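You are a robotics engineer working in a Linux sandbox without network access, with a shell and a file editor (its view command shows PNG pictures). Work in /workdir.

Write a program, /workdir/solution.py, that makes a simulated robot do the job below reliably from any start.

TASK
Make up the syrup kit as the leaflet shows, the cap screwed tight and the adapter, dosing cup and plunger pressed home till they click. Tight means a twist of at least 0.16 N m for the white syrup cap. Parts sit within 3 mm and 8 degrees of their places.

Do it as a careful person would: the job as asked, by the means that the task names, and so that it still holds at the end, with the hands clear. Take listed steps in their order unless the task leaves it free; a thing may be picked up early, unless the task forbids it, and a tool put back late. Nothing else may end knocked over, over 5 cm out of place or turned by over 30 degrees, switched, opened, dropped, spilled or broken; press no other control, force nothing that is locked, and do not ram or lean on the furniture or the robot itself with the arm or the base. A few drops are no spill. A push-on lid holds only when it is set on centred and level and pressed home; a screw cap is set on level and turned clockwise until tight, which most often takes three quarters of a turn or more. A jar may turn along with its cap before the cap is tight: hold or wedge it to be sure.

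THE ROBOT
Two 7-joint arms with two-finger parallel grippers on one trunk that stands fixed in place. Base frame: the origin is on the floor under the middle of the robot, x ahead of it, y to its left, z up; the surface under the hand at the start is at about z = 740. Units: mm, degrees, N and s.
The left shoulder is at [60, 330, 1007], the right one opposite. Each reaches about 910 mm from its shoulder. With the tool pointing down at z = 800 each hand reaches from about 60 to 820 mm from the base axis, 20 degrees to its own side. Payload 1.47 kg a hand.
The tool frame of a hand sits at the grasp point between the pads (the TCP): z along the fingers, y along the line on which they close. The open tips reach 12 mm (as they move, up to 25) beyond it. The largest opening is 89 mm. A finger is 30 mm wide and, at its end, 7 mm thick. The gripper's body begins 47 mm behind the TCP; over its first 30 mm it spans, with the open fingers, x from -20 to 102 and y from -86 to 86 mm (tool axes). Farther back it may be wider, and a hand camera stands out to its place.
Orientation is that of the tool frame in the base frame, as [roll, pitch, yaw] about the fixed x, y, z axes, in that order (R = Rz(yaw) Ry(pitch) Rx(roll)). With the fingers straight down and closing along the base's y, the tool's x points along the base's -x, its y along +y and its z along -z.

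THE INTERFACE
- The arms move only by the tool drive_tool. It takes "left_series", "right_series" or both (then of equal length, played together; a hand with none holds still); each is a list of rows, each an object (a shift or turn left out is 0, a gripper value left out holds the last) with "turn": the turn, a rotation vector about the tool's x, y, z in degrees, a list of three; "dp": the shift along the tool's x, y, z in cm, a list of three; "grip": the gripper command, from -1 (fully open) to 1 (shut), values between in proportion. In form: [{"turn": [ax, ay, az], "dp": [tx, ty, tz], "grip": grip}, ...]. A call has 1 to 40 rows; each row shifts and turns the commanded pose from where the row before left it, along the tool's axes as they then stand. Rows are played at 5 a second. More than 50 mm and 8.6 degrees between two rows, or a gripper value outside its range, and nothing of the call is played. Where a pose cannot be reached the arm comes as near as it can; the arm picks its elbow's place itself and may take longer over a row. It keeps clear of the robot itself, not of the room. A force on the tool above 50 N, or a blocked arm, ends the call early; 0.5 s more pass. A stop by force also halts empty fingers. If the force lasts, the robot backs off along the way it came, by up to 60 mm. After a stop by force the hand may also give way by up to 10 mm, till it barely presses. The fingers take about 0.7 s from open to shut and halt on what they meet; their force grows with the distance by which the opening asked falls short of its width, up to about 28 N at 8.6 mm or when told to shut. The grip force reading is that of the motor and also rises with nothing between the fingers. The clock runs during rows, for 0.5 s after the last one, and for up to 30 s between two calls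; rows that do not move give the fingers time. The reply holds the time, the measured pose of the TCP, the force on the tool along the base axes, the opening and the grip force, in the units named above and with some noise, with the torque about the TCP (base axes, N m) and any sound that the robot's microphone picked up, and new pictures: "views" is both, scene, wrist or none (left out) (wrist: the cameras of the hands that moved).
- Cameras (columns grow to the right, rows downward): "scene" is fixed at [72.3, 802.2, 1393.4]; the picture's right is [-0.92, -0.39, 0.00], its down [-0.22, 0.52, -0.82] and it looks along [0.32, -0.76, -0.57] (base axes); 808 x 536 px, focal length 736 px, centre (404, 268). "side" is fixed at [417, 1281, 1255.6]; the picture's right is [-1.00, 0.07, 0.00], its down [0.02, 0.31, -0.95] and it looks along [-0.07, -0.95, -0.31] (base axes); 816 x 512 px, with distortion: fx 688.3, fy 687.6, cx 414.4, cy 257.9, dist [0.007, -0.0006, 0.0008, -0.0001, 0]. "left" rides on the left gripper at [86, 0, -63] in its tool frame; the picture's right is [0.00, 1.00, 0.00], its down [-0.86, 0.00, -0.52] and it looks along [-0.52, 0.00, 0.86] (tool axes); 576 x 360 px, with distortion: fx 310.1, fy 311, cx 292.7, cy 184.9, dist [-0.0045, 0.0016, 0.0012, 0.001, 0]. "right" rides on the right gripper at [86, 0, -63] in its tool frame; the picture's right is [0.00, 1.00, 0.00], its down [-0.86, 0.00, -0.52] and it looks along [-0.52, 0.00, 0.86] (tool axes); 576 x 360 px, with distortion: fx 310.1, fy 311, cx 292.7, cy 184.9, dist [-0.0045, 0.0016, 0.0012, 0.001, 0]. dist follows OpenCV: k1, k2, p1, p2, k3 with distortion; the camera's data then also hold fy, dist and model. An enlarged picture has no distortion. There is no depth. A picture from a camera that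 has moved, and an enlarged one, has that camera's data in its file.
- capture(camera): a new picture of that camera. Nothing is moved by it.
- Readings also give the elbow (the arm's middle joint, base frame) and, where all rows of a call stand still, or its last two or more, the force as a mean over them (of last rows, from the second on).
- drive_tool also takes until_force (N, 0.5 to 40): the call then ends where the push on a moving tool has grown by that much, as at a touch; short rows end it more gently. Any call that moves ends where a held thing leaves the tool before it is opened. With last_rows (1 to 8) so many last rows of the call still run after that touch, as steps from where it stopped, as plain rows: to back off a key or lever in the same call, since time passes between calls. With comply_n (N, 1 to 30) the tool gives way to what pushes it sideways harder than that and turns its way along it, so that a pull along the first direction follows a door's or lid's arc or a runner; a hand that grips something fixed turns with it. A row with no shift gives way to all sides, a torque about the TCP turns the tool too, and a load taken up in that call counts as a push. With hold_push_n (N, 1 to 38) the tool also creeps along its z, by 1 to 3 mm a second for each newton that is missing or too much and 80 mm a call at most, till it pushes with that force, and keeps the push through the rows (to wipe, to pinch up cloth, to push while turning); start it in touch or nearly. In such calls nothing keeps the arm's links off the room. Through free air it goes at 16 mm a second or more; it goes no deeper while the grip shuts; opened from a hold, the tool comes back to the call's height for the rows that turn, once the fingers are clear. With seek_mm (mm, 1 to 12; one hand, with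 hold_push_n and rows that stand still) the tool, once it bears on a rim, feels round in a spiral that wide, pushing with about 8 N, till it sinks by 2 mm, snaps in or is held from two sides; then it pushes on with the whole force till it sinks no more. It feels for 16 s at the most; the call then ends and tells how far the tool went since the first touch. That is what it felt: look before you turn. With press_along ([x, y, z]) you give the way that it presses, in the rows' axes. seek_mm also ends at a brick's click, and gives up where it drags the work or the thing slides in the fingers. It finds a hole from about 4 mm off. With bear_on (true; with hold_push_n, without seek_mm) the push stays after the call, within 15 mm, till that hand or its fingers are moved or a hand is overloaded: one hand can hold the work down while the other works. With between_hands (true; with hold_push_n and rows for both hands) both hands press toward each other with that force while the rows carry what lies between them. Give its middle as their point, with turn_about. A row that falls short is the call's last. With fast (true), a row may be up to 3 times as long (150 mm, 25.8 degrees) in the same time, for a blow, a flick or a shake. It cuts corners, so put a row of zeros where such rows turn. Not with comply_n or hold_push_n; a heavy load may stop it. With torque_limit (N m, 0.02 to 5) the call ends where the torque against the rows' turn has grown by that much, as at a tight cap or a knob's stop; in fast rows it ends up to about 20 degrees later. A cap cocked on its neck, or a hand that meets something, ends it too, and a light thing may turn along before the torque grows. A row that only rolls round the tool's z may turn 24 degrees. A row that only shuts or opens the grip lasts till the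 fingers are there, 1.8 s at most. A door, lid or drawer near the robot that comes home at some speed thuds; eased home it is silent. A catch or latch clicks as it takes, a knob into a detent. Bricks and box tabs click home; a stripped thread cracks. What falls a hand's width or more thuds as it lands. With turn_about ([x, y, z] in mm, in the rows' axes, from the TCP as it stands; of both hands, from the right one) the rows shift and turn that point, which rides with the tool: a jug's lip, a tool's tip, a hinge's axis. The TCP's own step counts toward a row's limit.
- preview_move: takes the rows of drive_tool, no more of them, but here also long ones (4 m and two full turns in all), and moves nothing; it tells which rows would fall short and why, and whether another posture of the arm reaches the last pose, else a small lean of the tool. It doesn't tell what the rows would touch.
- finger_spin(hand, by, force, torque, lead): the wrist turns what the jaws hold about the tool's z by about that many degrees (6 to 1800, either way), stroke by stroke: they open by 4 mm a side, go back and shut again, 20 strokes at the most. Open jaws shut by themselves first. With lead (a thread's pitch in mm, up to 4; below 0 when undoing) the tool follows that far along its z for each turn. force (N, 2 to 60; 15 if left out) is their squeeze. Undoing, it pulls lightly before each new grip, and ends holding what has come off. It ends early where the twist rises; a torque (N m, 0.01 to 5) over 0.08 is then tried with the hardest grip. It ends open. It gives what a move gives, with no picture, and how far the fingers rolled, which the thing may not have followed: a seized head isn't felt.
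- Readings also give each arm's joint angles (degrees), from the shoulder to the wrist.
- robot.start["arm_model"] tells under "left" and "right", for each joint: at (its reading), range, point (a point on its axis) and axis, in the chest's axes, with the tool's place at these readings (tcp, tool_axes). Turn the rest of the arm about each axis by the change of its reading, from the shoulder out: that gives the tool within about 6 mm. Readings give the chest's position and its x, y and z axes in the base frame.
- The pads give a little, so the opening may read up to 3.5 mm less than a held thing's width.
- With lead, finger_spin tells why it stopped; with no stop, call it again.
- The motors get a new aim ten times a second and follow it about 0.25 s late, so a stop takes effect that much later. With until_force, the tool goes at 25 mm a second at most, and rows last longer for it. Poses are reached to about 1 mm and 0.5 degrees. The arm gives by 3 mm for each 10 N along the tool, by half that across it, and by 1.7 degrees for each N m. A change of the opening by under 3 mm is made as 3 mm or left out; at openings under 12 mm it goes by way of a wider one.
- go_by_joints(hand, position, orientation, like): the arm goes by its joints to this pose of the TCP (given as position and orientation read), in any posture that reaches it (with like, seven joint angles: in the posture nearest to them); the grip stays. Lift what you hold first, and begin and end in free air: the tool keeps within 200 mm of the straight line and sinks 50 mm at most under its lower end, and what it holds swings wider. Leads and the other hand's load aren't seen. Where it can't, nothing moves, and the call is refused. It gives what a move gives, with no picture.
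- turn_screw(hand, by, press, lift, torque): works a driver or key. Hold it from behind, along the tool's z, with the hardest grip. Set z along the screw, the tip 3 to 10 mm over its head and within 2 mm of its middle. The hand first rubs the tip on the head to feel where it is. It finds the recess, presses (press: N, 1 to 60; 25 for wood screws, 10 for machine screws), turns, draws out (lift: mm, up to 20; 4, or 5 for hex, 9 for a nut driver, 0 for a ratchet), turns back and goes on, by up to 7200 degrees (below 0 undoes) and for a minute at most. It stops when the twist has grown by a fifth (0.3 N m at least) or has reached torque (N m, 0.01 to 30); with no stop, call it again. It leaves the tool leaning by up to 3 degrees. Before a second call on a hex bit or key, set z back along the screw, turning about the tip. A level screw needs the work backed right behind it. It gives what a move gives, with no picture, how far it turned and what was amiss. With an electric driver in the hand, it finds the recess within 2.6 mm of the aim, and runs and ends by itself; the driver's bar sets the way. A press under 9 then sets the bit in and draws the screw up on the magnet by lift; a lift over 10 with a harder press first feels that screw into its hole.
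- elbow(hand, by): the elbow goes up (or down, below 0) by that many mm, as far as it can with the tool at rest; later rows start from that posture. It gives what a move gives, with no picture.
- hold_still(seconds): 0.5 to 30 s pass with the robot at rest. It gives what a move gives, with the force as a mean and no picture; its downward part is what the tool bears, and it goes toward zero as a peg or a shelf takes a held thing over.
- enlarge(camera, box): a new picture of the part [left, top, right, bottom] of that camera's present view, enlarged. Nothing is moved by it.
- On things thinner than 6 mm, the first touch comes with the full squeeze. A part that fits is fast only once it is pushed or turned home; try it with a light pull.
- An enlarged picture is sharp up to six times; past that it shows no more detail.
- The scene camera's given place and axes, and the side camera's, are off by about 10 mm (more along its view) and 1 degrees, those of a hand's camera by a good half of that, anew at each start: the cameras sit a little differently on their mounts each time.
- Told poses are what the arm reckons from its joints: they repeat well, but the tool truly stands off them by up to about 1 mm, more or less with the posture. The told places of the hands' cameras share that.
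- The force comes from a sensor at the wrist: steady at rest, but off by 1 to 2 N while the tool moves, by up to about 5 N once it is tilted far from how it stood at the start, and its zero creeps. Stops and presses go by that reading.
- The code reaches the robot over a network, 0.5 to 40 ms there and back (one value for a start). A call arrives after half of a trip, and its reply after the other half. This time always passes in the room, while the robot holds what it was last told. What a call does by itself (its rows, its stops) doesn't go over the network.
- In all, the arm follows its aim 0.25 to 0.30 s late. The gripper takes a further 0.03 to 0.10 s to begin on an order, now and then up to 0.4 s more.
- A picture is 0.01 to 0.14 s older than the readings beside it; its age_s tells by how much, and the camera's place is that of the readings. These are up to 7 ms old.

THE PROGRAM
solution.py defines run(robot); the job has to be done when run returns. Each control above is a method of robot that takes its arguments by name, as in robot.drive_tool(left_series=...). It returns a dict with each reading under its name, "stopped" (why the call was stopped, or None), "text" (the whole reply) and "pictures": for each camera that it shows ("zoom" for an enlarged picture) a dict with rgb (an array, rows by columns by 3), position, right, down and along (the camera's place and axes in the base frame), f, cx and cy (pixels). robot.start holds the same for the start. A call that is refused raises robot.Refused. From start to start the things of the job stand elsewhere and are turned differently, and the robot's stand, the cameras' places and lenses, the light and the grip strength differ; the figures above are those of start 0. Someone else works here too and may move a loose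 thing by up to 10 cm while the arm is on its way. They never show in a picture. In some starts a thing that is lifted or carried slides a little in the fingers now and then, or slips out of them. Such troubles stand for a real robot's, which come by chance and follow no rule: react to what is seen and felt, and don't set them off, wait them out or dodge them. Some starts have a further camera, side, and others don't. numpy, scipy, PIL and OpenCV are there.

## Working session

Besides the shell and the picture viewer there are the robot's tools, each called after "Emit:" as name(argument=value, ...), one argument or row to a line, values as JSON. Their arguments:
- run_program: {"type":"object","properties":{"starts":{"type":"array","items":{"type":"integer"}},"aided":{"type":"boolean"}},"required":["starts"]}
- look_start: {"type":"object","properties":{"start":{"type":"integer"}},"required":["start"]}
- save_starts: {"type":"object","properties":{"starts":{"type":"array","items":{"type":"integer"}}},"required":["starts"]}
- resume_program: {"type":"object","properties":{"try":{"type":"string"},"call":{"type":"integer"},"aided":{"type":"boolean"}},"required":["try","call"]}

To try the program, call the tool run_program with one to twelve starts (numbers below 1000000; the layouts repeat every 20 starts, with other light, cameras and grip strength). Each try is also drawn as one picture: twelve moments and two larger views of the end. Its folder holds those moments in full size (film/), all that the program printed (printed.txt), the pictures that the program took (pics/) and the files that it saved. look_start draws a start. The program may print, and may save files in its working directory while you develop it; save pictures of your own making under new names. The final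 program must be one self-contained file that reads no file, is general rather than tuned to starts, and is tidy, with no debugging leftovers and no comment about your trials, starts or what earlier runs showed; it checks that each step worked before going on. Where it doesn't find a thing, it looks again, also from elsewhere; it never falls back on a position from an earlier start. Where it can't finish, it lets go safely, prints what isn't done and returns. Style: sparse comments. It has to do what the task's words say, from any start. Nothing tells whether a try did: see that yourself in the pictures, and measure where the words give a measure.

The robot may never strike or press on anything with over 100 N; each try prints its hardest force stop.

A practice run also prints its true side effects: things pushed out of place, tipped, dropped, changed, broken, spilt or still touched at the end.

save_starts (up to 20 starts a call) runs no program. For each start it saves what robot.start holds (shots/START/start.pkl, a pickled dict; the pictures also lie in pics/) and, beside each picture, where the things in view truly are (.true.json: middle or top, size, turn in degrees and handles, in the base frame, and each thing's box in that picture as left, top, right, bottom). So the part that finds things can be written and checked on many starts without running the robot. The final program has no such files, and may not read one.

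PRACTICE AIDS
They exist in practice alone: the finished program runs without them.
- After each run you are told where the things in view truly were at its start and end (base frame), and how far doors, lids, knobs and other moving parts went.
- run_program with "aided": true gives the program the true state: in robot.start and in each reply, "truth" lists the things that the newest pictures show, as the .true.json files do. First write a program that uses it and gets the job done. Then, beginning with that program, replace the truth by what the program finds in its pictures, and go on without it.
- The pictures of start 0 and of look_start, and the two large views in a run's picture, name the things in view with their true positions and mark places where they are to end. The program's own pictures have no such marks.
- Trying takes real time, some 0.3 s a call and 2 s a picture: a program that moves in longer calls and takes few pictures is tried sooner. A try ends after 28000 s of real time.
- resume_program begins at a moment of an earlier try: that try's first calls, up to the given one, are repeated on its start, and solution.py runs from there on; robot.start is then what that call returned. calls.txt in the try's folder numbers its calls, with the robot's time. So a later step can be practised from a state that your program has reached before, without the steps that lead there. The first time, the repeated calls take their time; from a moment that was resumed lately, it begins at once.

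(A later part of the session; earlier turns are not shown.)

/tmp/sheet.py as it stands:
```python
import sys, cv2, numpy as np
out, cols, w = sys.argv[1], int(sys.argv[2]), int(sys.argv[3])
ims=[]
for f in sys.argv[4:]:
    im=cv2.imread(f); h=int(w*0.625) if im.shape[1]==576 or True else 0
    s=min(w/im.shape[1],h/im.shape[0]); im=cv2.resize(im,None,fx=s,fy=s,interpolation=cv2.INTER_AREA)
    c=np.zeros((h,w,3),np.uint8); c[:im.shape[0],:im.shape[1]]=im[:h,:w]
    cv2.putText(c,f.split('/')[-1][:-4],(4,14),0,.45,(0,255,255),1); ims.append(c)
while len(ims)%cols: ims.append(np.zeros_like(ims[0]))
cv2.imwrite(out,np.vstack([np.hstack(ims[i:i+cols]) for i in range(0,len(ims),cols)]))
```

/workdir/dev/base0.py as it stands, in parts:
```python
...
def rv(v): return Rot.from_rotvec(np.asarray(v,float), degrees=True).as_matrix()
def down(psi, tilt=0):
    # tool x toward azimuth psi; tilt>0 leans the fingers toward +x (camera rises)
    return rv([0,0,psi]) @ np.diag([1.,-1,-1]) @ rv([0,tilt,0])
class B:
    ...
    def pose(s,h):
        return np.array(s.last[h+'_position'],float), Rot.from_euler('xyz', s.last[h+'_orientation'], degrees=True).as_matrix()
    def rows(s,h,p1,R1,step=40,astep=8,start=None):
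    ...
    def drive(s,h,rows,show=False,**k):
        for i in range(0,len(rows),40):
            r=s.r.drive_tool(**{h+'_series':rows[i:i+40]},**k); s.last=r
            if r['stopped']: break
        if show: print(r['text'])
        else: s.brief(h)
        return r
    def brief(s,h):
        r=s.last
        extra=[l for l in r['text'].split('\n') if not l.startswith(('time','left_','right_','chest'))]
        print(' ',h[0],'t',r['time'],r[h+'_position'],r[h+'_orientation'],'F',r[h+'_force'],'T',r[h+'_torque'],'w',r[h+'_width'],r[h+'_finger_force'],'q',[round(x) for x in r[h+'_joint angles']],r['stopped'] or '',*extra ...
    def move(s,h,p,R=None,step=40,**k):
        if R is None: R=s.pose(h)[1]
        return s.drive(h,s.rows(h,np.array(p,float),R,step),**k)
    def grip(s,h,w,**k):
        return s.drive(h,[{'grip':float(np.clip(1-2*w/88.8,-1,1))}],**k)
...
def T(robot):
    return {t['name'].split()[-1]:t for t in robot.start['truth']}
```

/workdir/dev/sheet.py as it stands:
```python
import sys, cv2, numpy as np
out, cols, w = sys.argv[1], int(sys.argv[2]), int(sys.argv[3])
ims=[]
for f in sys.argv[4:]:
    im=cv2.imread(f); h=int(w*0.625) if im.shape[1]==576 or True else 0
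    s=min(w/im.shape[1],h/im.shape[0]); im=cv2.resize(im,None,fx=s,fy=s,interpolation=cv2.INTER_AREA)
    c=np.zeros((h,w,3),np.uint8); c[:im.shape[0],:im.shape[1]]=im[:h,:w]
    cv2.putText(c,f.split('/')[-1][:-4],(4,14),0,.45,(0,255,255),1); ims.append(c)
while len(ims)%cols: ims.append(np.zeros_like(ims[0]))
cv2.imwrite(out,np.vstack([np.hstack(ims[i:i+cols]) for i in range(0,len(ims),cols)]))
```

View /workdir/view/a.png

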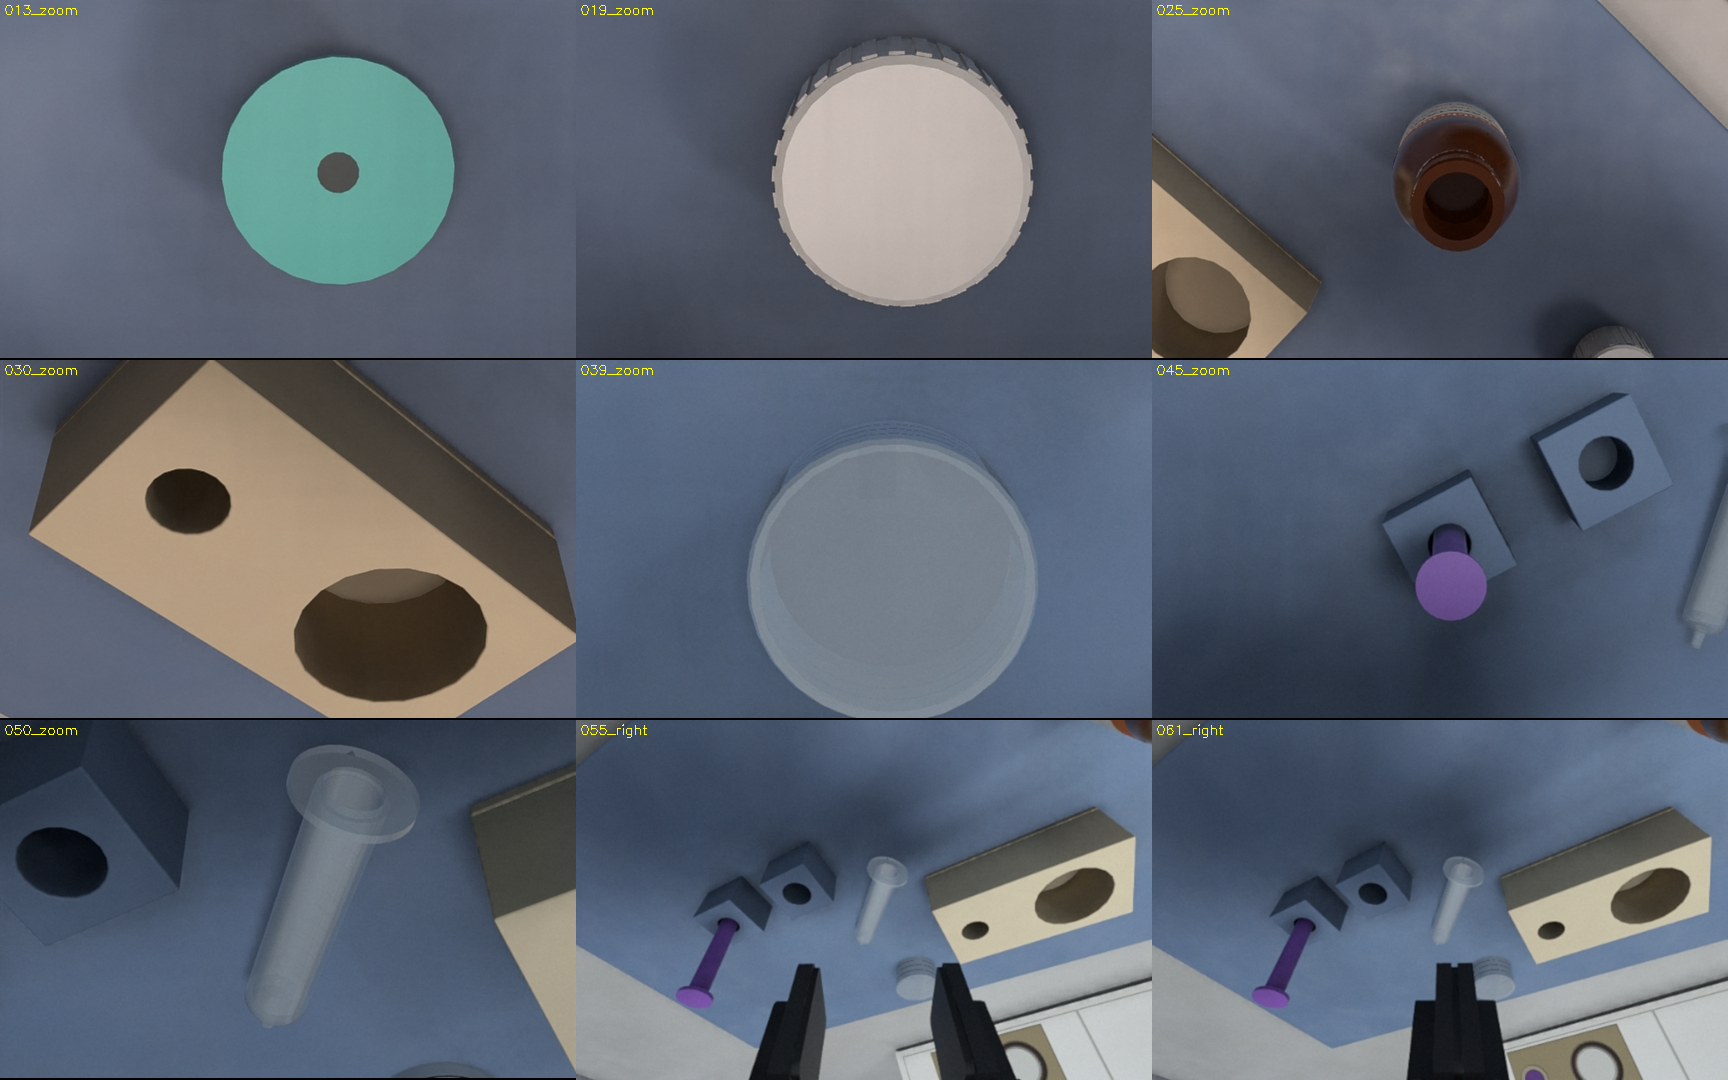

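View /workdir/runs/003_start12/film.png

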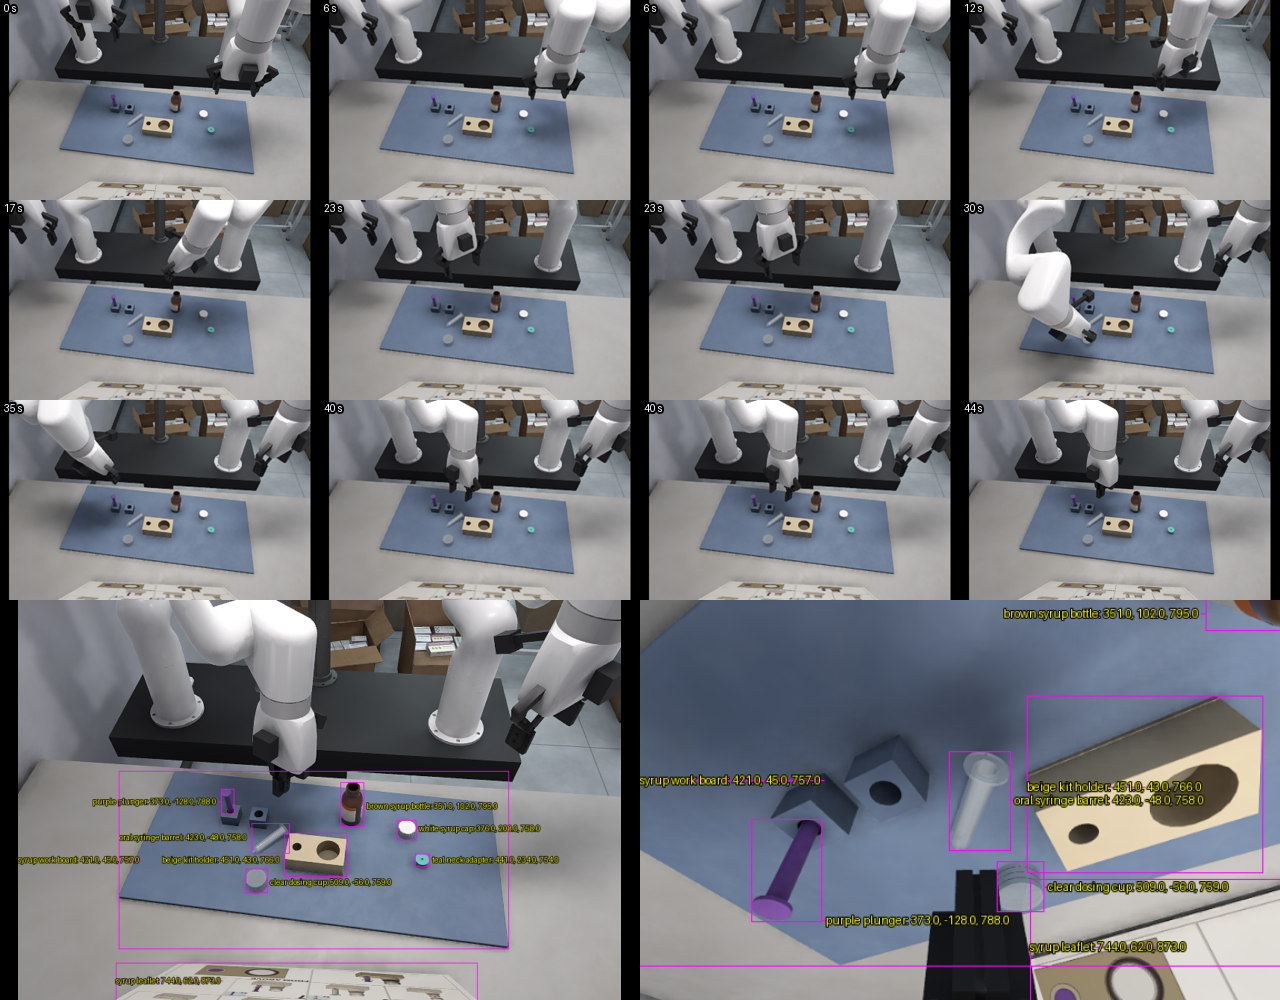

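```bash
cd /workdir; cat > /tmp/k.py <<'EOF'
import pickle, json, glob, numpy as np
from scipy.spatial.transform import Rotation as Rot
np.set_printoptions(precision=1, suppress=True, linewidth=160)
def fk(m,q):
    R=np.eye(3); t=np.zeros(3); pts=[]; ax=[]
    for i in range(7):
        p=R@m['point'][i]+t; a=R@m['axis'][i]; pts.append(p); ax.append(a)
        Q=Rot.from_rotvec(a/np.linalg.norm(a)*(q[i]-m['at'][i]),degrees=True).as_matrix()
        R=Q@R; t=Q@(t-p)+p
    return np.array(pts)+[0,0,1007],np.array(ax),R@m['tcp']+t+[0,0,1007]
d=pickle.load(open('shots/12/start.pkl','rb'))
m=d['arm_model']['right']
for q in ([46,-47,-39,150,-29,72,-154],[47,-47,-32,135,-22,87,-155],[0]*7):
    P,A,t=fk(m,q); print(q,'\n',np.hstack([P,A]),t)
P,A,t=fk(d['arm_model']['left'],[0]*7); print(np.hstack([P,A]),t)
def bp(s,uv,z=740):
    d=pickle.load(open(f'shots/{s}/start.pkl','rb')); c=d['pictures']['scene']
    th={}
    for f in glob.glob(f'shots/{s}/pics/*.true.json'):
        for t in json.load(open(f))['things']: th[t['name']]=t
    b=th['syrup work board']
    for u,v in uv:
        r=c['along']+c['right']*(u-c['cx'])/c['f']+c['down']*(v-c['cy'])/c['f']
        p=c['position']+r*(z-c['position'][2])/r[2]
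        l=Rot.from_euler('z',-(b['yaw']+90),degrees=True).apply(p-b['centre'])
        print(s,'base',p,'board frame',l)
bp(12,[(30,215),(2,255)]); bp(3,[(350,86),(5,170)]); bp(9,[(286,80),(5,235)]); bp(11,[(613,170),(280,68)]);bp(14,[(597,170),(260,127)]); bp(16,[(530,162),(320,152)]); bp(10,[(558,185)]); bp(4,[(245,148),(5,247)])
EOF
python3 /tmp/k.py
```

```text
[46, -47, -39, 150, -29, 72, -154] 
 [[  60.  -330.  1007.     0.     0.     1. ]
 [  60.  -330.  1007.    -0.7    0.7    0. ]
 [ -88.8 -484.2 1206.8   -0.5   -0.5    0.7]
 [ -45.7 -487.1 1236.7   -0.3    0.8    0.5]
 [ 280.9 -364.8 1196.3    0.9    0.4   -0.3]
 [ 280.9 -364.8 1196.3   -0.4    0.9   -0. ]
 [ 349.1 -330.5 1099.5    0.    -0.    -1. ]] [ 349.5 -330.6  949.7]
[47, -47, -32, 135, -22, 87, -155] 
 [[  60.  -330.  1007.     0.     0.     1. ]
 [  60.  -330.  1007.    -0.7    0.7    0. ]
 [ -86.1 -486.8 1206.8   -0.5   -0.5    0.7]
 [ -45.1 -483.5 1239.5   -0.4    0.8    0.4]
 [ 280.6 -365.  1295.8    0.9    0.4   -0. ]
 [ 280.6 -365.  1295.8   -0.4    0.9    0. ]
 [ 349.7 -331.3 1199.5    0.     0.    -1. ]] [ 350.  -328.8 1049.7]
[0, 0, 0, 0, 0, 0, 0] 
 [[  60.  -330.  1007.     0.     0.     1. ]
 [  60.  -330.  1007.     0.     1.     0. ]
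 [  60.  -330.  1300.     0.    -0.     1. ]
 [ 112.6 -330.  1300.    -0.     1.    -0. ]
 [  35.1 -330.1 1642.5    0.     0.     1. ]
 [  35.1 -330.1 1642.5   -0.     1.    -0. ]
 [ -40.9 -330.  1739.5    0.     0.     1. ]] [ -40.9 -329.9 1889.3]
[[  60.   330.  1007.     0.     0.    -1. ]
 [  60.   330.  1007.    -0.     1.     0. ]
 [  60.   330.  1300.     0.    -0.    -1. ]
 [ 112.5  330.  1300.    -0.     1.    -0. ]
 [  34.9  330.1 1642.4    0.     0.    -1. ]
 [  34.9  330.1 1642.4   -0.     1.    -0. ]
 [ -41.1  330.  1739.4    0.     0.    -1. ]] [ -41.1  329.9 1889.2]
12 base [ 214.8 -589.1  740. ] board frame [-172.7 -644.1  -17. ]
12 base [ 305.2 -593.3  740. ] board frame [ -82.2 -643.5  -17. ]
3 base [ 362.2 -679.5  740. ] board frame [-200.1 -605.9  -17. ]
3 base [1129.9 -705.1  740. ] board frame [ 566.3 -658.3  -17. ]
9 base [ 272.9 -692.1  740. ] board frame [-219.8 -668.4  -17. ]
9 base [ 885.6 -719.   740. ] board frame [ 392.4 -706.   -17. ]
11 base [ 294.2 -673.3  740. ] board frame [-238.5 -543.5  -17. ]
11 base [1097.9 -675.7  740. ] board frame [ 563.9 -588.   -17. ]
14 base [ 306.5 -552.6  740. ] board frame [-219.1 -656.1  -17. ]
14 base [ 991.7 -567.9  740. ] board frame [ 464.4 -707.2  -17. ]
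16 base [ 215.5 -634.5  740. ] board frame [-141.3 -676.8  -17. ]
16 base [ 630.4 -634.1  740. ] board frame [ 273.  -654.7  -17. ]
10 base [ 194.2 -680.2  740. ] board frame [-160.  -503.6  -17. ]
4 base [ 297.8 -655.4  740. ] board frame [-181.  -585.6  -17. ]
4 base [ 786.7 -714.4  740. ] board frame [ 308.9 -636.1  -17. ]
```

```bash
cd /workdir; cat > dev/kin0.py <<'EOF'
def skew(a):
    return np.array([[0, -a[2], a[1]], [a[2], 0, -a[0]], [-a[1], a[0], 0]])
class Chain:
    def __init__(self, start, hand):
        m = start['arm_model'][hand]
        chest, axes = np.array(start['chest position']), np.array(start['chest axes'])
        self.at = np.array(m['at'])
        self.low, self.high = np.array(m['range']).T
        self.points = np.array(m['point']) @ axes + chest
        self.axes = np.array(m['axis']) @ axes
        self.axes /= np.linalg.norm(self.axes, axis=1)[:, None]
        self.tcp = np.array(m['tcp']) @ axes + chest
        self.tool = Rot.from_matrix((np.array(m['tool_axes']) @ axes).T).as_matrix()
    def forward(self, q):
        angle = np.radians(np.atleast_2d(q) - self.at)
        R, t = np.tile(np.eye(3), (len(angle), 1, 1)), np.zeros((len(angle), 3))
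        points, axes = [], []
        for i in range(7):
            points.append(R @ self.points[i] + t)
            axes.append(R @ self.axes[i])
            K = skew(self.axes[i])
            R = R @ (np.eye(3) + np.sin(angle[:, i, None, None]) * K + (1 - np.cos(angle[:, i, None, None])) * (K @ K))
            t = points[-1] - R @ self.points[i]
        return R @ self.tcp + t, R @ self.tool, np.stack(points, 1), np.stack(axes, 1)
    def inverse(self, p, R, seeds, steps=40):
        q = np.array(np.atleast_2d(seeds), float)
        for _ in range(steps):
            tcp, tool, points, axes = self.forward(q)
            e = np.hstack([(p - tcp) / 200, Rot.from_matrix(R @ tool.transpose(0, 2, 1)).as_rotvec()])
            J = np.concatenate([np.cross(axes, tcp[:, None] - points) / 200, axes], 2)
            J[:, 2] = 0
            dq = np.degrees(J @ np.linalg.solve(J.transpose(0, 2, 1) @ J + 1e-3 * np.eye(6), e[..., None]))[..., 0]
            q += dq / np.maximum(1, np.abs(dq).max(1) / 25)[:, None]
            q[:, [4, 6]] = (q[:, [4, 6]] + 180) % 360 - 180
            q[:, [0,1,3,5]] = np.clip(q, self.low, self.high)[:, [0,1,3,5]]
        return q, (np.linalg.norm(e, axis=1) < 2e-3) & np.all((q > self.low + 3) & (q < self.high - 3), 1)
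def rpy(R): return Rot.from_matrix(R).as_euler('xyz', degrees=True).tolist()
def go(b,h,p,R,j3=0,seed=None):
    c=Chain(b.r.start,h); q0=np.array(b.last[h+'_joint angles'])
    s=np.array(seed if seed is not None else q0,float); s[2]=j3
    if seed is None: s[0]=q0[0]+q0[2]-j3
    q,ok=c.inverse(np.array(p,float),R,s)
    t0=b.last['time']
    print('   want',q[0].round(),ok[0],np.round(p,1))
    b.last=b.r.go_by_joints(hand=h,position=list(map(float,p)),orientation=rpy(R),like=q[0].tolist()); b.brief(h)
EOF
python3 - <<'EOF'
import re
s=open('/workdir/dev/base0.py').read()
s=s.replace("""if not l.startswith(('time','left_','right_','chest'))]""","""if not l.startswith(('time','left_','right_','chest','left joints','right joints'))]""")
open('/workdir/dev/base0.py','w').write(s)
EOF
cat > dev/e2.py <<'EOF'
def run(robot):
    b=B(robot); t=T(robot)
    print(robot.start['left_joint angles'],robot.start['right_joint angles'])
    go(b,'right',[400,-250,1050],down(120))
    go(b,'left',[400,300,1050],down(-120))
    b.drive('left',[{'dp':[0,0,0]}])
    # leaflet pictures
    go(b,'left',[480,60,1050],down(180,-20))
    robot.capture(camera='left'); 
    go(b,'left',[450,160,1080],down(170,-0))
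    robot.capture(camera='left')
    go(b,'left',[400,300,1050],down(-120))
    go(b,'right',[480,60,1050],down(180,-20))
    robot.capture(camera='right')
    go(b,'right',[450,-20,900],down(180))
    for cam in ('scene','side'): robot.capture(camera=cam)
    def zoomfix(cam,P,half):
        c=robot.start['pictures'][cam]; d=np.array(P)-c['position']; z=d@c['along']
        u=c['cx']+c['f']*d@c['right']/z; v=c['cy']+c['f']*d@c['down']/z; hv=c['f']*half/z
        H,W=c['rgb'].shape[:2]
        robot.enlarge(camera=cam,box=[int(max(0,u-1.5*hv)),int(max(0,v-hv)),int(min(W,u+1.5*hv)),int(min(H,v+hv))])
    for w in (89,40,15):
        b.grip('right',w); zoomfix('scene',[450,-20,930],70)
    zoomfix('side',[450,-20,980],130)
    go(b,'right',[450,-20,900],down(90))
    zoomfix('scene',[450,-20,980],130)
    go(b,'right',[450,-20,900],down(0))
    go(b,'right',[450,-20,900],down(-90))
    p=np.array([450,-20,900.])
    b.move('right',p+[0,0,-60]); b.move('right',p+[0,0,-60]); b.move('right',p+[0.5,0,-60]); b.move('right',p+[1,0,-60]);b.drive('right',[{'dp':[0,0,0]}]*3)
EOF
cat dev/base0.py dev/kin0.py dev/e2.py > solution.py
```

```text
(no output)
```

Emit:
run_program(
  starts=[12],
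  aided=true,
)

```text
start 12: the program ran to its end; ended at 27 s after 29 calls; force stops 0; side effects: none; picture: runs/004_start12/film.png
truly, at the start (base frame, mm): beige kit holder middle [451.0, 43.0, 766.0], turned -93.0 degrees; brown syrup bottle middle [351.0, 102.0, 795.0], turned -47.0 degrees; oral syringe barrel middle [423.0, -48.0, 758.0], turned -134.0 degrees; teal neck adapter middle [441.0, 234.0, 754.0], turned -175.0 degrees; white syrup cap middle [376.0, 208.0, 758.0], turned -53.0 degrees; clear dosing cup middle [509.0, -56.0, 759.0], turned 81.0 degrees; purple plunger middle [373.0, -128.0, 788.0], turned -93.0 degrees; syrup work board middle [421.0, 45.0, 757.0], turned -93.0 degrees; syrup leaflet middle [744.0, 62.0, 873.0], turned -87.0 degrees
truly, at the end (base frame, mm): beige kit holder middle [451.0, 43.0, 766.0], turned -93.0 degrees; brown syrup bottle middle [351.0, 102.0, 795.0], turned -47.0 degrees; oral syringe barrel middle [423.0, -48.0, 758.0], turned -134.0 degrees; teal neck adapter middle [441.0, 234.0, 754.0], turned -175.0 degrees; white syrup cap middle [376.0, 208.0, 758.0], turned -53.0 degrees; clear dosing cup middle [509.0, -56.0, 759.0], turned 81.0 degrees; purple plunger middle [373.0, -128.0, 788.0], turned -93.0 degrees; syrup work board middle [421.0, 45.0, 757.0], turned -93.0 degrees; syrup leaflet middle [744.0, 62.0, 873.0], turned -87.0 degrees
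 l t 7.6 [449.9, 160.6, 1079.8] [-179.9, 0.2, 170.0] F [0.0, -0.2, 0.3] T [0.03, 0.0, 0.0] w 88.7 0.0 q [24, -11, 0, 110, 0, 81, -166] 
   want [   5.  -27.    0.  129.    0.   78. -115.] True [ 400  300 1050]
  l t 9.4 [399.2, 300.5, 1049.8] [-179.9, 0.1, -119.8] F [-0.1, -0.2, 0.0] T [0.01, -0.01, 0.01] w 88.7 0.1 q [6, -27, -1, 129, -1, 78, -114] 
   want [  48.    7.    0.   99.  -17.   61. -125.] True [ 480   60 1050]
  r t 10.8 [479.5, 60.7, 1049.9] [180.0, 19.7, 179.9] F [-0.6, -0.2, -0.1] T [0.04, -0.09, 0.01] w 88.7 0.0 q [40, 8, 9, 99, -18, 62, -124] 
   want [  38.   10.    0.  117.   -0.   54. -141.] True [450 -20 900]
  r t 11.9 [450.3, -19.5, 900.0] [-179.9, 0.2, 179.9] F [-0.1, 0.6, -0.2] T [-0.09, -0.02, 0.01] w 88.7 0.1 q [40, 10, -2, 117, 0, 54, -142] 
  r t 12.7 [450.3, -19.8, 899.7] [-179.8, 0.1, 179.9] F [-0.2, 0.2, -0.1] T [-0.03, -0.03, 0.0] w 88.7 0.1 q [40, 10, -2, 117, 0, 54, -141] 
  r t 13.8 [450.3, -19.7, 899.7] [-179.8, 0.1, 179.9] F [0.0, 0.2, 0.2] T [-0.03, 0.0, 0.0] w 39.6 0.1 q [40, 10, -2, 117, 0, 54, -141] 
  r t 15.0 [450.3, -19.7, 899.7] [-179.8, 0.1, 179.9] F [-0.3, 0.2, 0.0] T [-0.03, -0.04, 0.0] w 14.4 0.0 q [40, 10, -2, 117, 0, 54, -141] 
   want [ 38.  10.   0. 117.  -0.  54. -52.] True [450 -20 900]
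  r t 17.5 [450.5, -20.3, 900.3] [-180.0, -0.1, 90.0] F [0.4, -0.3, -0.1] T [0.03, 0.03, 0.0] w 14.4 0.1 q [39, 10, -1, 117, 0, 54, -52] 
   want [ 38.   9.   0. 117.  -0.  54.  38.] True [450 -20 900]
  r t 20.1 [450.3, -20.3, 900.2] [-180.0, -0.2, -0.1] F [-0.1, 0.1, -0.1] T [-0.03, -0.01, -0.01] w 14.4 0.0 q [39, 10, 0, 117, 0, 54, 39] 
   want [ 38.   9.   0. 117.  -0.  54. 129.] True [450 -20 900]
  r t 22.6 [449.8, -20.4, 900.2] [179.9, -0.1, -90.2] F [-0.1, 0.1, 0.2] T [-0.02, -0.01, 0.0] w 14.4 0.1 q [40, 10, -2, 117, 0, 54, 128] 
  r t 23.5 [451.0, -18.8, 840.5] [179.9, -0.1, -90.1] F [-0.1, 0.1, 0.0] T [-0.01, -0.02, -0.01] w 14.4 0.0 q [40, 15, -1, 120, 0, 45, 128] 
  r t 24.2 [449.6, -20.5, 840.0] [179.9, -0.1, -90.1] F [0.0, -0.1, -0.1] T [0.0, 0.0, 0.0] w 14.4 0.1 q [40, 15, -1, 120, 0, 45, 128] 
  r t 25.0 [450.7, -20.5, 839.0] [179.9, -0.1, -90.1] F [-0.1, 0.3, 0.1] T [-0.04, -0.01, 0.0] w 14.4 0.1 q [40, 15, -1, 120, 0, 45, 128] 
  r t 25.7 [450.5, -19.3, 839.9] [179.9, -0.1, -90.1] F [0.0, 0.2, -0.3] T [-0.02, 0.0, 0.0] w 14.4 0.1 q [40, 15, -1, 120, 0, 45, 128] 
  r t 26.9 [450.6, -19.5, 839.8] [179.9, -0.1, -90.1] F [-0.1, 0.2, 0.0] T [-0.04, -0.02, 0.0] w 14.4 0.1 q [40, 15, -1, 120, 0, 45, 128]
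```

```bash
cd /workdir; d=runs/004_start12; head -12 $d/printed.txt | cut -c1-250; ls $d/pics | grep png | tr '\n' ' '; python3 dev/sheet.py view/a.png 3 600 $(ls $d/pics/*.png | grep -v 000_ | grep -v _scene)
```

```text
[86.4, -31.3, -62.5, 120.0, -28.3, 77.3, -145.5] [60.0, -22.3, -21.2, 117.0, -8.1, 84.0, -139.1]
   want [  13.  -25.    0.  128.    0.   78. -107.] True [ 400 -250 1050]
  r t 1.7 [399.7, -250.0, 1049.8] [179.9, -0.2, 120.0] F [-0.2, 0.1, -0.3] T [-0.01, -0.04, 0.0] w 88.7 0.1 q [14, -25, 0, 128, 0, 78, -107] 
   want [   5.  -27.    0.  129.    0.   78. -115.] True [ 400  300 1050]
  l t 4.0 [399.8, 300.2, 1049.6] [-179.9, 0.0, -120.1] F [0.0, 0.0, 0.1] T [0.01, 0.01, 0.01] w 88.7 0.0 q [6, -27, -1, 129, 0, 78, -115] 
  l t 4.8 [400.2, 300.5, 1049.9] [-179.9, -0.1, -120.1] F [0.1, -0.1, 0.2] T [0.01, 0.02, 0.01] w 88.7 0.1 q [6, -27, -1, 129, 0, 78, -115] 
   want [  37.   -8.    0.  118.  -15.   55. -136.] True [ 480   60 1050]
  l t 6.2 [480.0, 59.7, 1050.2] [-180.0, 20.1, 180.0] F [-0.3, -0.2, -0.2] T [0.03, -0.05, 0.01] w 88.7 0.1 q [36, -8, 2, 118, -14, 55, -136] 
   want [  24.  -10.    0.  110.    0.   81. -166.] True [ 450  160 1080]
  l t 7.6 [449.9, 160.6, 1079.8] [-179.9, 0.2, 170.0] F [0.0, -0.2, 0.3] T [0.03, 0.0, 0.0] w 88.7 0.0 q [24, -11, 0, 110, 0, 81, -166] 
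   want [   5.  -27.    0.  129.    0.   78. -115.] True [ 400  300 1050]
  l t 9.4 [399.2, 300.5, 1049.8] [-179.9, 0.1, -119.8] F [-0.1, -0.2, 0.0] T [0.01, -0.01, 0.01] w 88.7 0.1 q [6, -27, -1, 129, -1, 78, -114] 
000_left.png 000_right.png 000_scene.png 000_side.png 006_left.png 008_left.png 011_right.png 014_scene.png 015_side.png 017_zoom.png 019_zoom.png 021_zoom.png 022_zoom.png 025_zoom.png 
```

View /workdir/view/a.png

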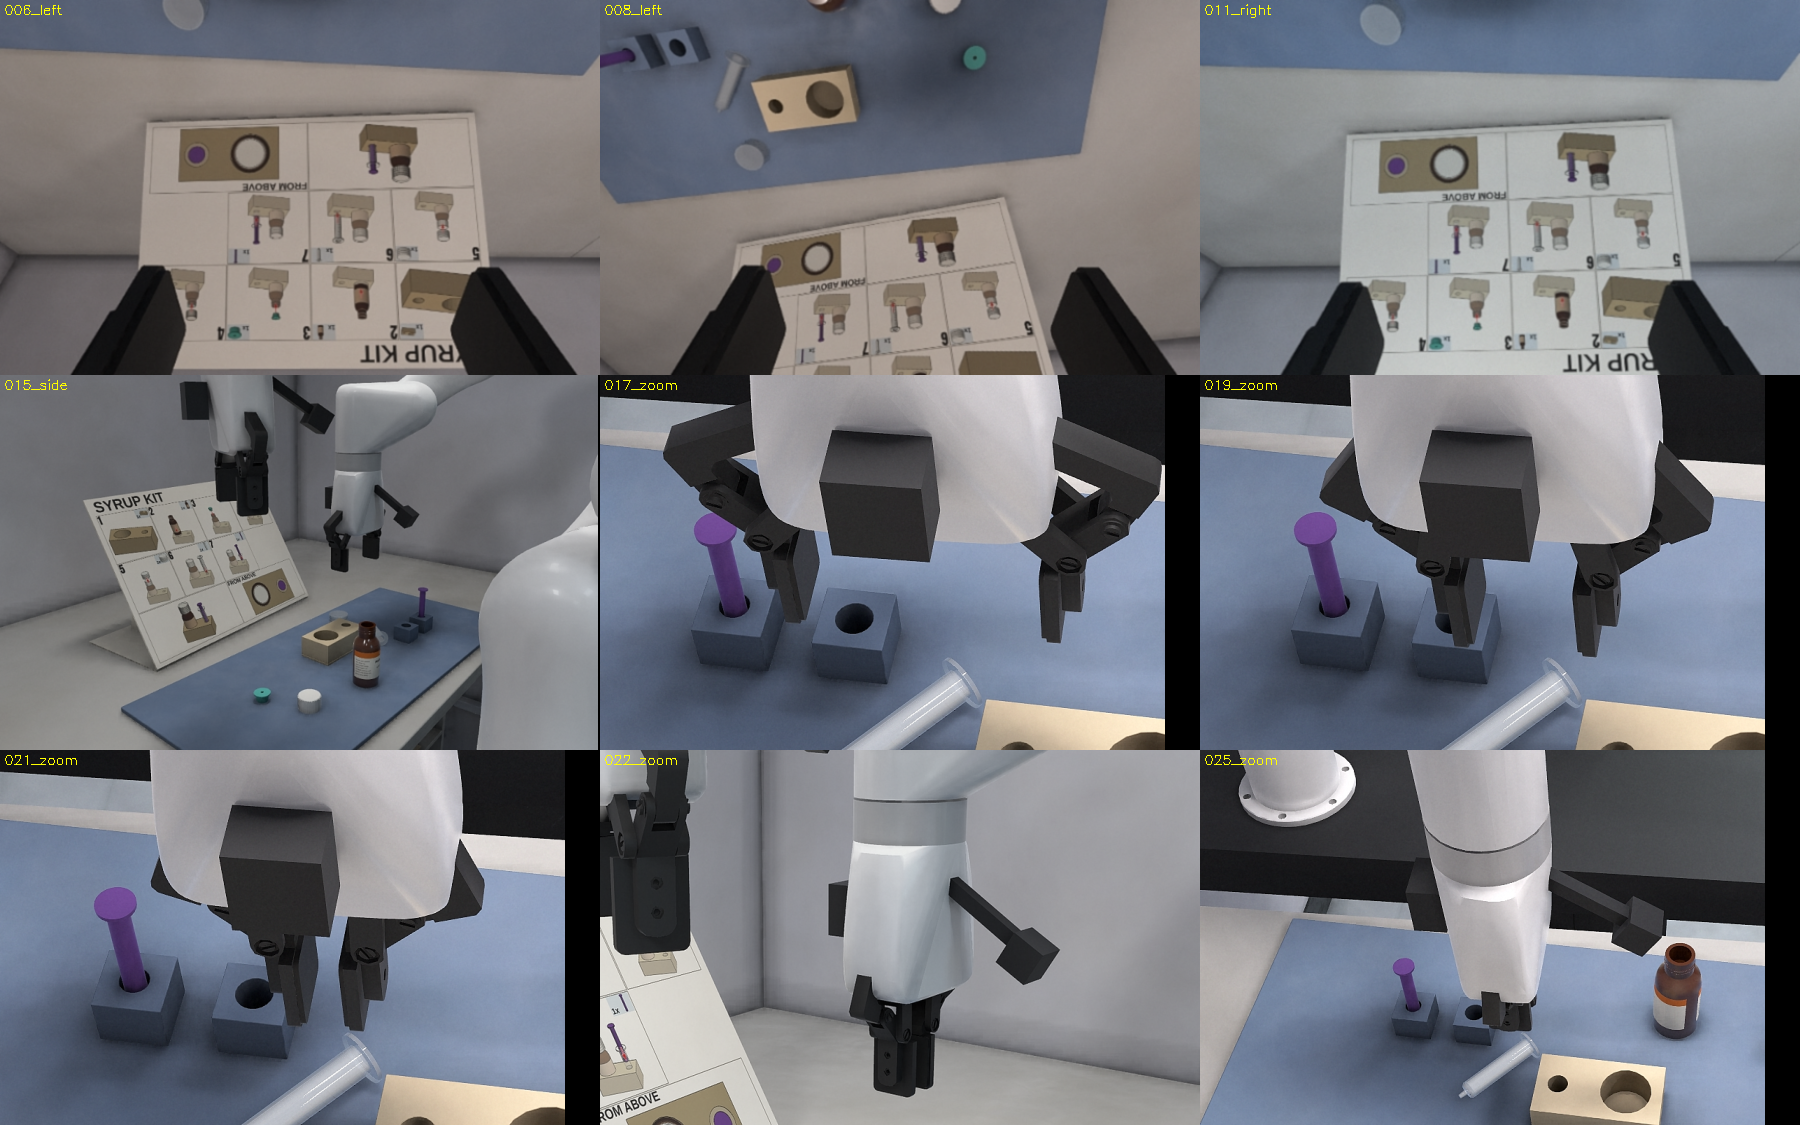

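```bash
cd /workdir; cat > dev/e3.py <<'EOF'
def run(robot):
    b=B(robot); t=T(robot)
    go(b,'left',[250,500,1050],down(-120))
    go(b,'left',[450,420,900],down(-120))
    cam='side'; c=robot.start['pictures'][cam]
    P=np.array([430,-20,1000.])
    def shot(name,R,cols,lo,hi,scale):
        p,R=b.pose('right')
        mid=p+R@[0,0,(lo+hi)/2]; half=(hi-lo)/2*1.1
        d=mid-c['position']; z=d@c['along']
        u=c['cx']+c['f']*d@c['right']/z; v=c['cy']+c['f']*d@c['down']/z; hv=c['f']*half/z
        H,W=c['rgb'].shape[:2]
        z=robot.enlarge(camera=cam,box=[int(max(0,u-1.5*hv)),int(max(0,v-hv)),int(min(W,u+1.5*hv)),int(min(H,v+hv))])['pictures']['zoom']
        pickle.dump((z,p,R,cols,lo,hi),open(name+'.pkl','wb'))
    d=c['position']-P; az=np.degrees(np.arctan2(d[1],d[0])); el=np.degrees(np.arcsin(d[2]/np.linalg.norm(d)))
    R=down(az,el)
    go(b,'right',P,R)
    for w in (89,40,15):
        b.grip('right',w); shot(f'g{w}',R,1,-110,40,3)
    b.grip('right',89); shot('gy',R,1,-260,40,2)
    R=R@rv([0,0,90]); go(b,'right',P,R)
    shot('gx',R,0,-260,40,2)
    b.grip('right',25);shot('gx2',R,0,-110,40,2)
    go(b,'right',[450,-20,900],down(90))
    cmd=(np.array([450,-20,900.]),down(90))
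    for dp,tw in (([0,0,-50],0),([0,0,0],0),([0,0,0],0),([60,30,0],20),([0,0,0],0),([.5,0,0],0),([.5,0,0],0),([.5,0,0],0),([0,.3,0],0),([0,.3,0],0),([0,0,-10],0),([-60,-30,50],-20),([0,0,0],0),([0,0,0],0)):
        new=(cmd[0]+dp,rv([0,0,tw])@cmd[1])
        r=robot.drive_tool(right_series=b.rows('right',*new,start=cmd)); b.last=r; cmd=new
        p,R=b.pose('right'); print(dp,'err',p-cmd[0],Rot.from_matrix(R@cmd[1].T).as_rotvec(degrees=True))
    for i in range(3):
        b.last=robot.hold_still(seconds=1.0);p,R=b.pose('right'); print('still err',p-cmd[0],Rot.from_matrix(R@cmd[1].T).as_rotvec(degrees=True))
EOF
cat dev/base0.py dev/kin0.py dev/e3.py > solution.py
```

```text
(no output)
```

Emit:
run_program(
  starts=[12],
)

```text
start 12: the program crashed; ended at 0 s after 0 calls; force stops 0; side effects: none; picture: runs/005_start12/film.png
truly, at the start (base frame, mm): beige kit holder middle [451.0, 43.0, 766.0], turned -93.0 degrees; brown syrup bottle middle [351.0, 102.0, 795.0], turned -47.0 degrees; oral syringe barrel middle [423.0, -48.0, 758.0], turned -134.0 degrees; teal neck adapter middle [441.0, 234.0, 754.0], turned -175.0 degrees; white syrup cap middle [376.0, 208.0, 758.0], turned -53.0 degrees; clear dosing cup middle [509.0, -56.0, 759.0], turned 81.0 degrees; purple plunger middle [373.0, -128.0, 788.0], turned -93.0 degrees; syrup work board middle [421.0, 45.0, 757.0], turned -93.0 degrees; syrup leaflet middle [744.0, 62.0, 873.0], turned -87.0 degrees
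truly, at the end (base frame, mm): beige kit holder middle [451.0, 43.0, 766.0], turned -93.0 degrees; brown syrup bottle middle [351.0, 102.0, 795.0], turned -47.0 degrees; oral syringe barrel middle [423.0, -48.0, 758.0], turned -134.0 degrees; teal neck adapter middle [441.0, 234.0, 754.0], turned -175.0 degrees; white syrup cap middle [376.0, 208.0, 758.0], turned -53.0 degrees; clear dosing cup middle [509.0, -56.0, 759.0], turned 81.0 degrees; purple plunger middle [373.0, -128.0, 788.0], turned -93.0 degrees; syrup work board middle [421.0, 45.0, 757.0], turned -93.0 degrees; syrup leaflet middle [744.0, 62.0, 873.0], turned -87.0 degrees
Traceback (most recent call last):
  File "solution.py", line 94, in run
    b=B(robot); t=T(robot)
                  ~^^^^^^^
  File "solution.py", line 47, in T
    return {t['name'].split()[-1]:t for t in robot.start['truth']}
                                             ~~~~~~~~~~~^^^^^^^^^
KeyError: 'truth'
```

```bash
cd /workdir; cat > /tmp/g.py <<'EOF'
import pickle, cv2, numpy as np, glob
d=sorted(glob.glob('runs/*'))[-1]
ims=[]
for n in ('g89','g40','g15','gy','gx','gx2'):
    z,p,R,ax,lo,hi=pickle.load(open(f'{d}/{n}.pkl','rb'))
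    S=480; s=(hi-lo)/S
    a,b=np.meshgrid((np.arange(640)-320)*s,lo+np.arange(S)*s)
    P=p+a[...,None]*R[:,ax]+b[...,None]*R[:,2]-z['position']
    w=P@z['along']; u=z['cx']+z['f']*(P@z['right'])/w; v=z['cy']+z['f']*(P@z['down'])/w
    im=cv2.remap(z['rgb'][:,:,::-1],u.astype('f4'),v.astype('f4'),1)
    im=(255*(im/255.)**.6).astype('u1')
    st=20 if hi-lo<200 else 40
    for k in range(-280,281,st):
        x=int(320+k/s); y=int((k-lo)/s); o=im.copy()
        cv2.line(o,(x,0),(x,S),(0,0,255),1); cv2.line(o,(0,y),(640,y),(0,0,255),1); im=cv2.addWeighted(o,.3,im,.7,0)
        cv2.putText(im,str(k),(x,S-4),0,.35,(255,0,0),1); cv2.putText(im,str(k),(2,y),0,.35,(255,0,0),1)
    ims.append(im)
cv2.imwrite('view/a.png',np.vstack([np.hstack(ims[:3]),np.hstack(ims[3:])]))
EOF
python3 /tmp/g.py
```

```text
Traceback (most recent call last):
  File "/tmp/g.py", line 5, in <module>
    z,p,R,ax,lo,hi=pickle.load(open(f'{d}/{n}.pkl','rb'))
                               ~~~~^^^^^^^^^^^^^^^^^^^^^
FileNotFoundError: [Errno 2] No such file or directory: 'runs/005_start12/g89.pkl'
```

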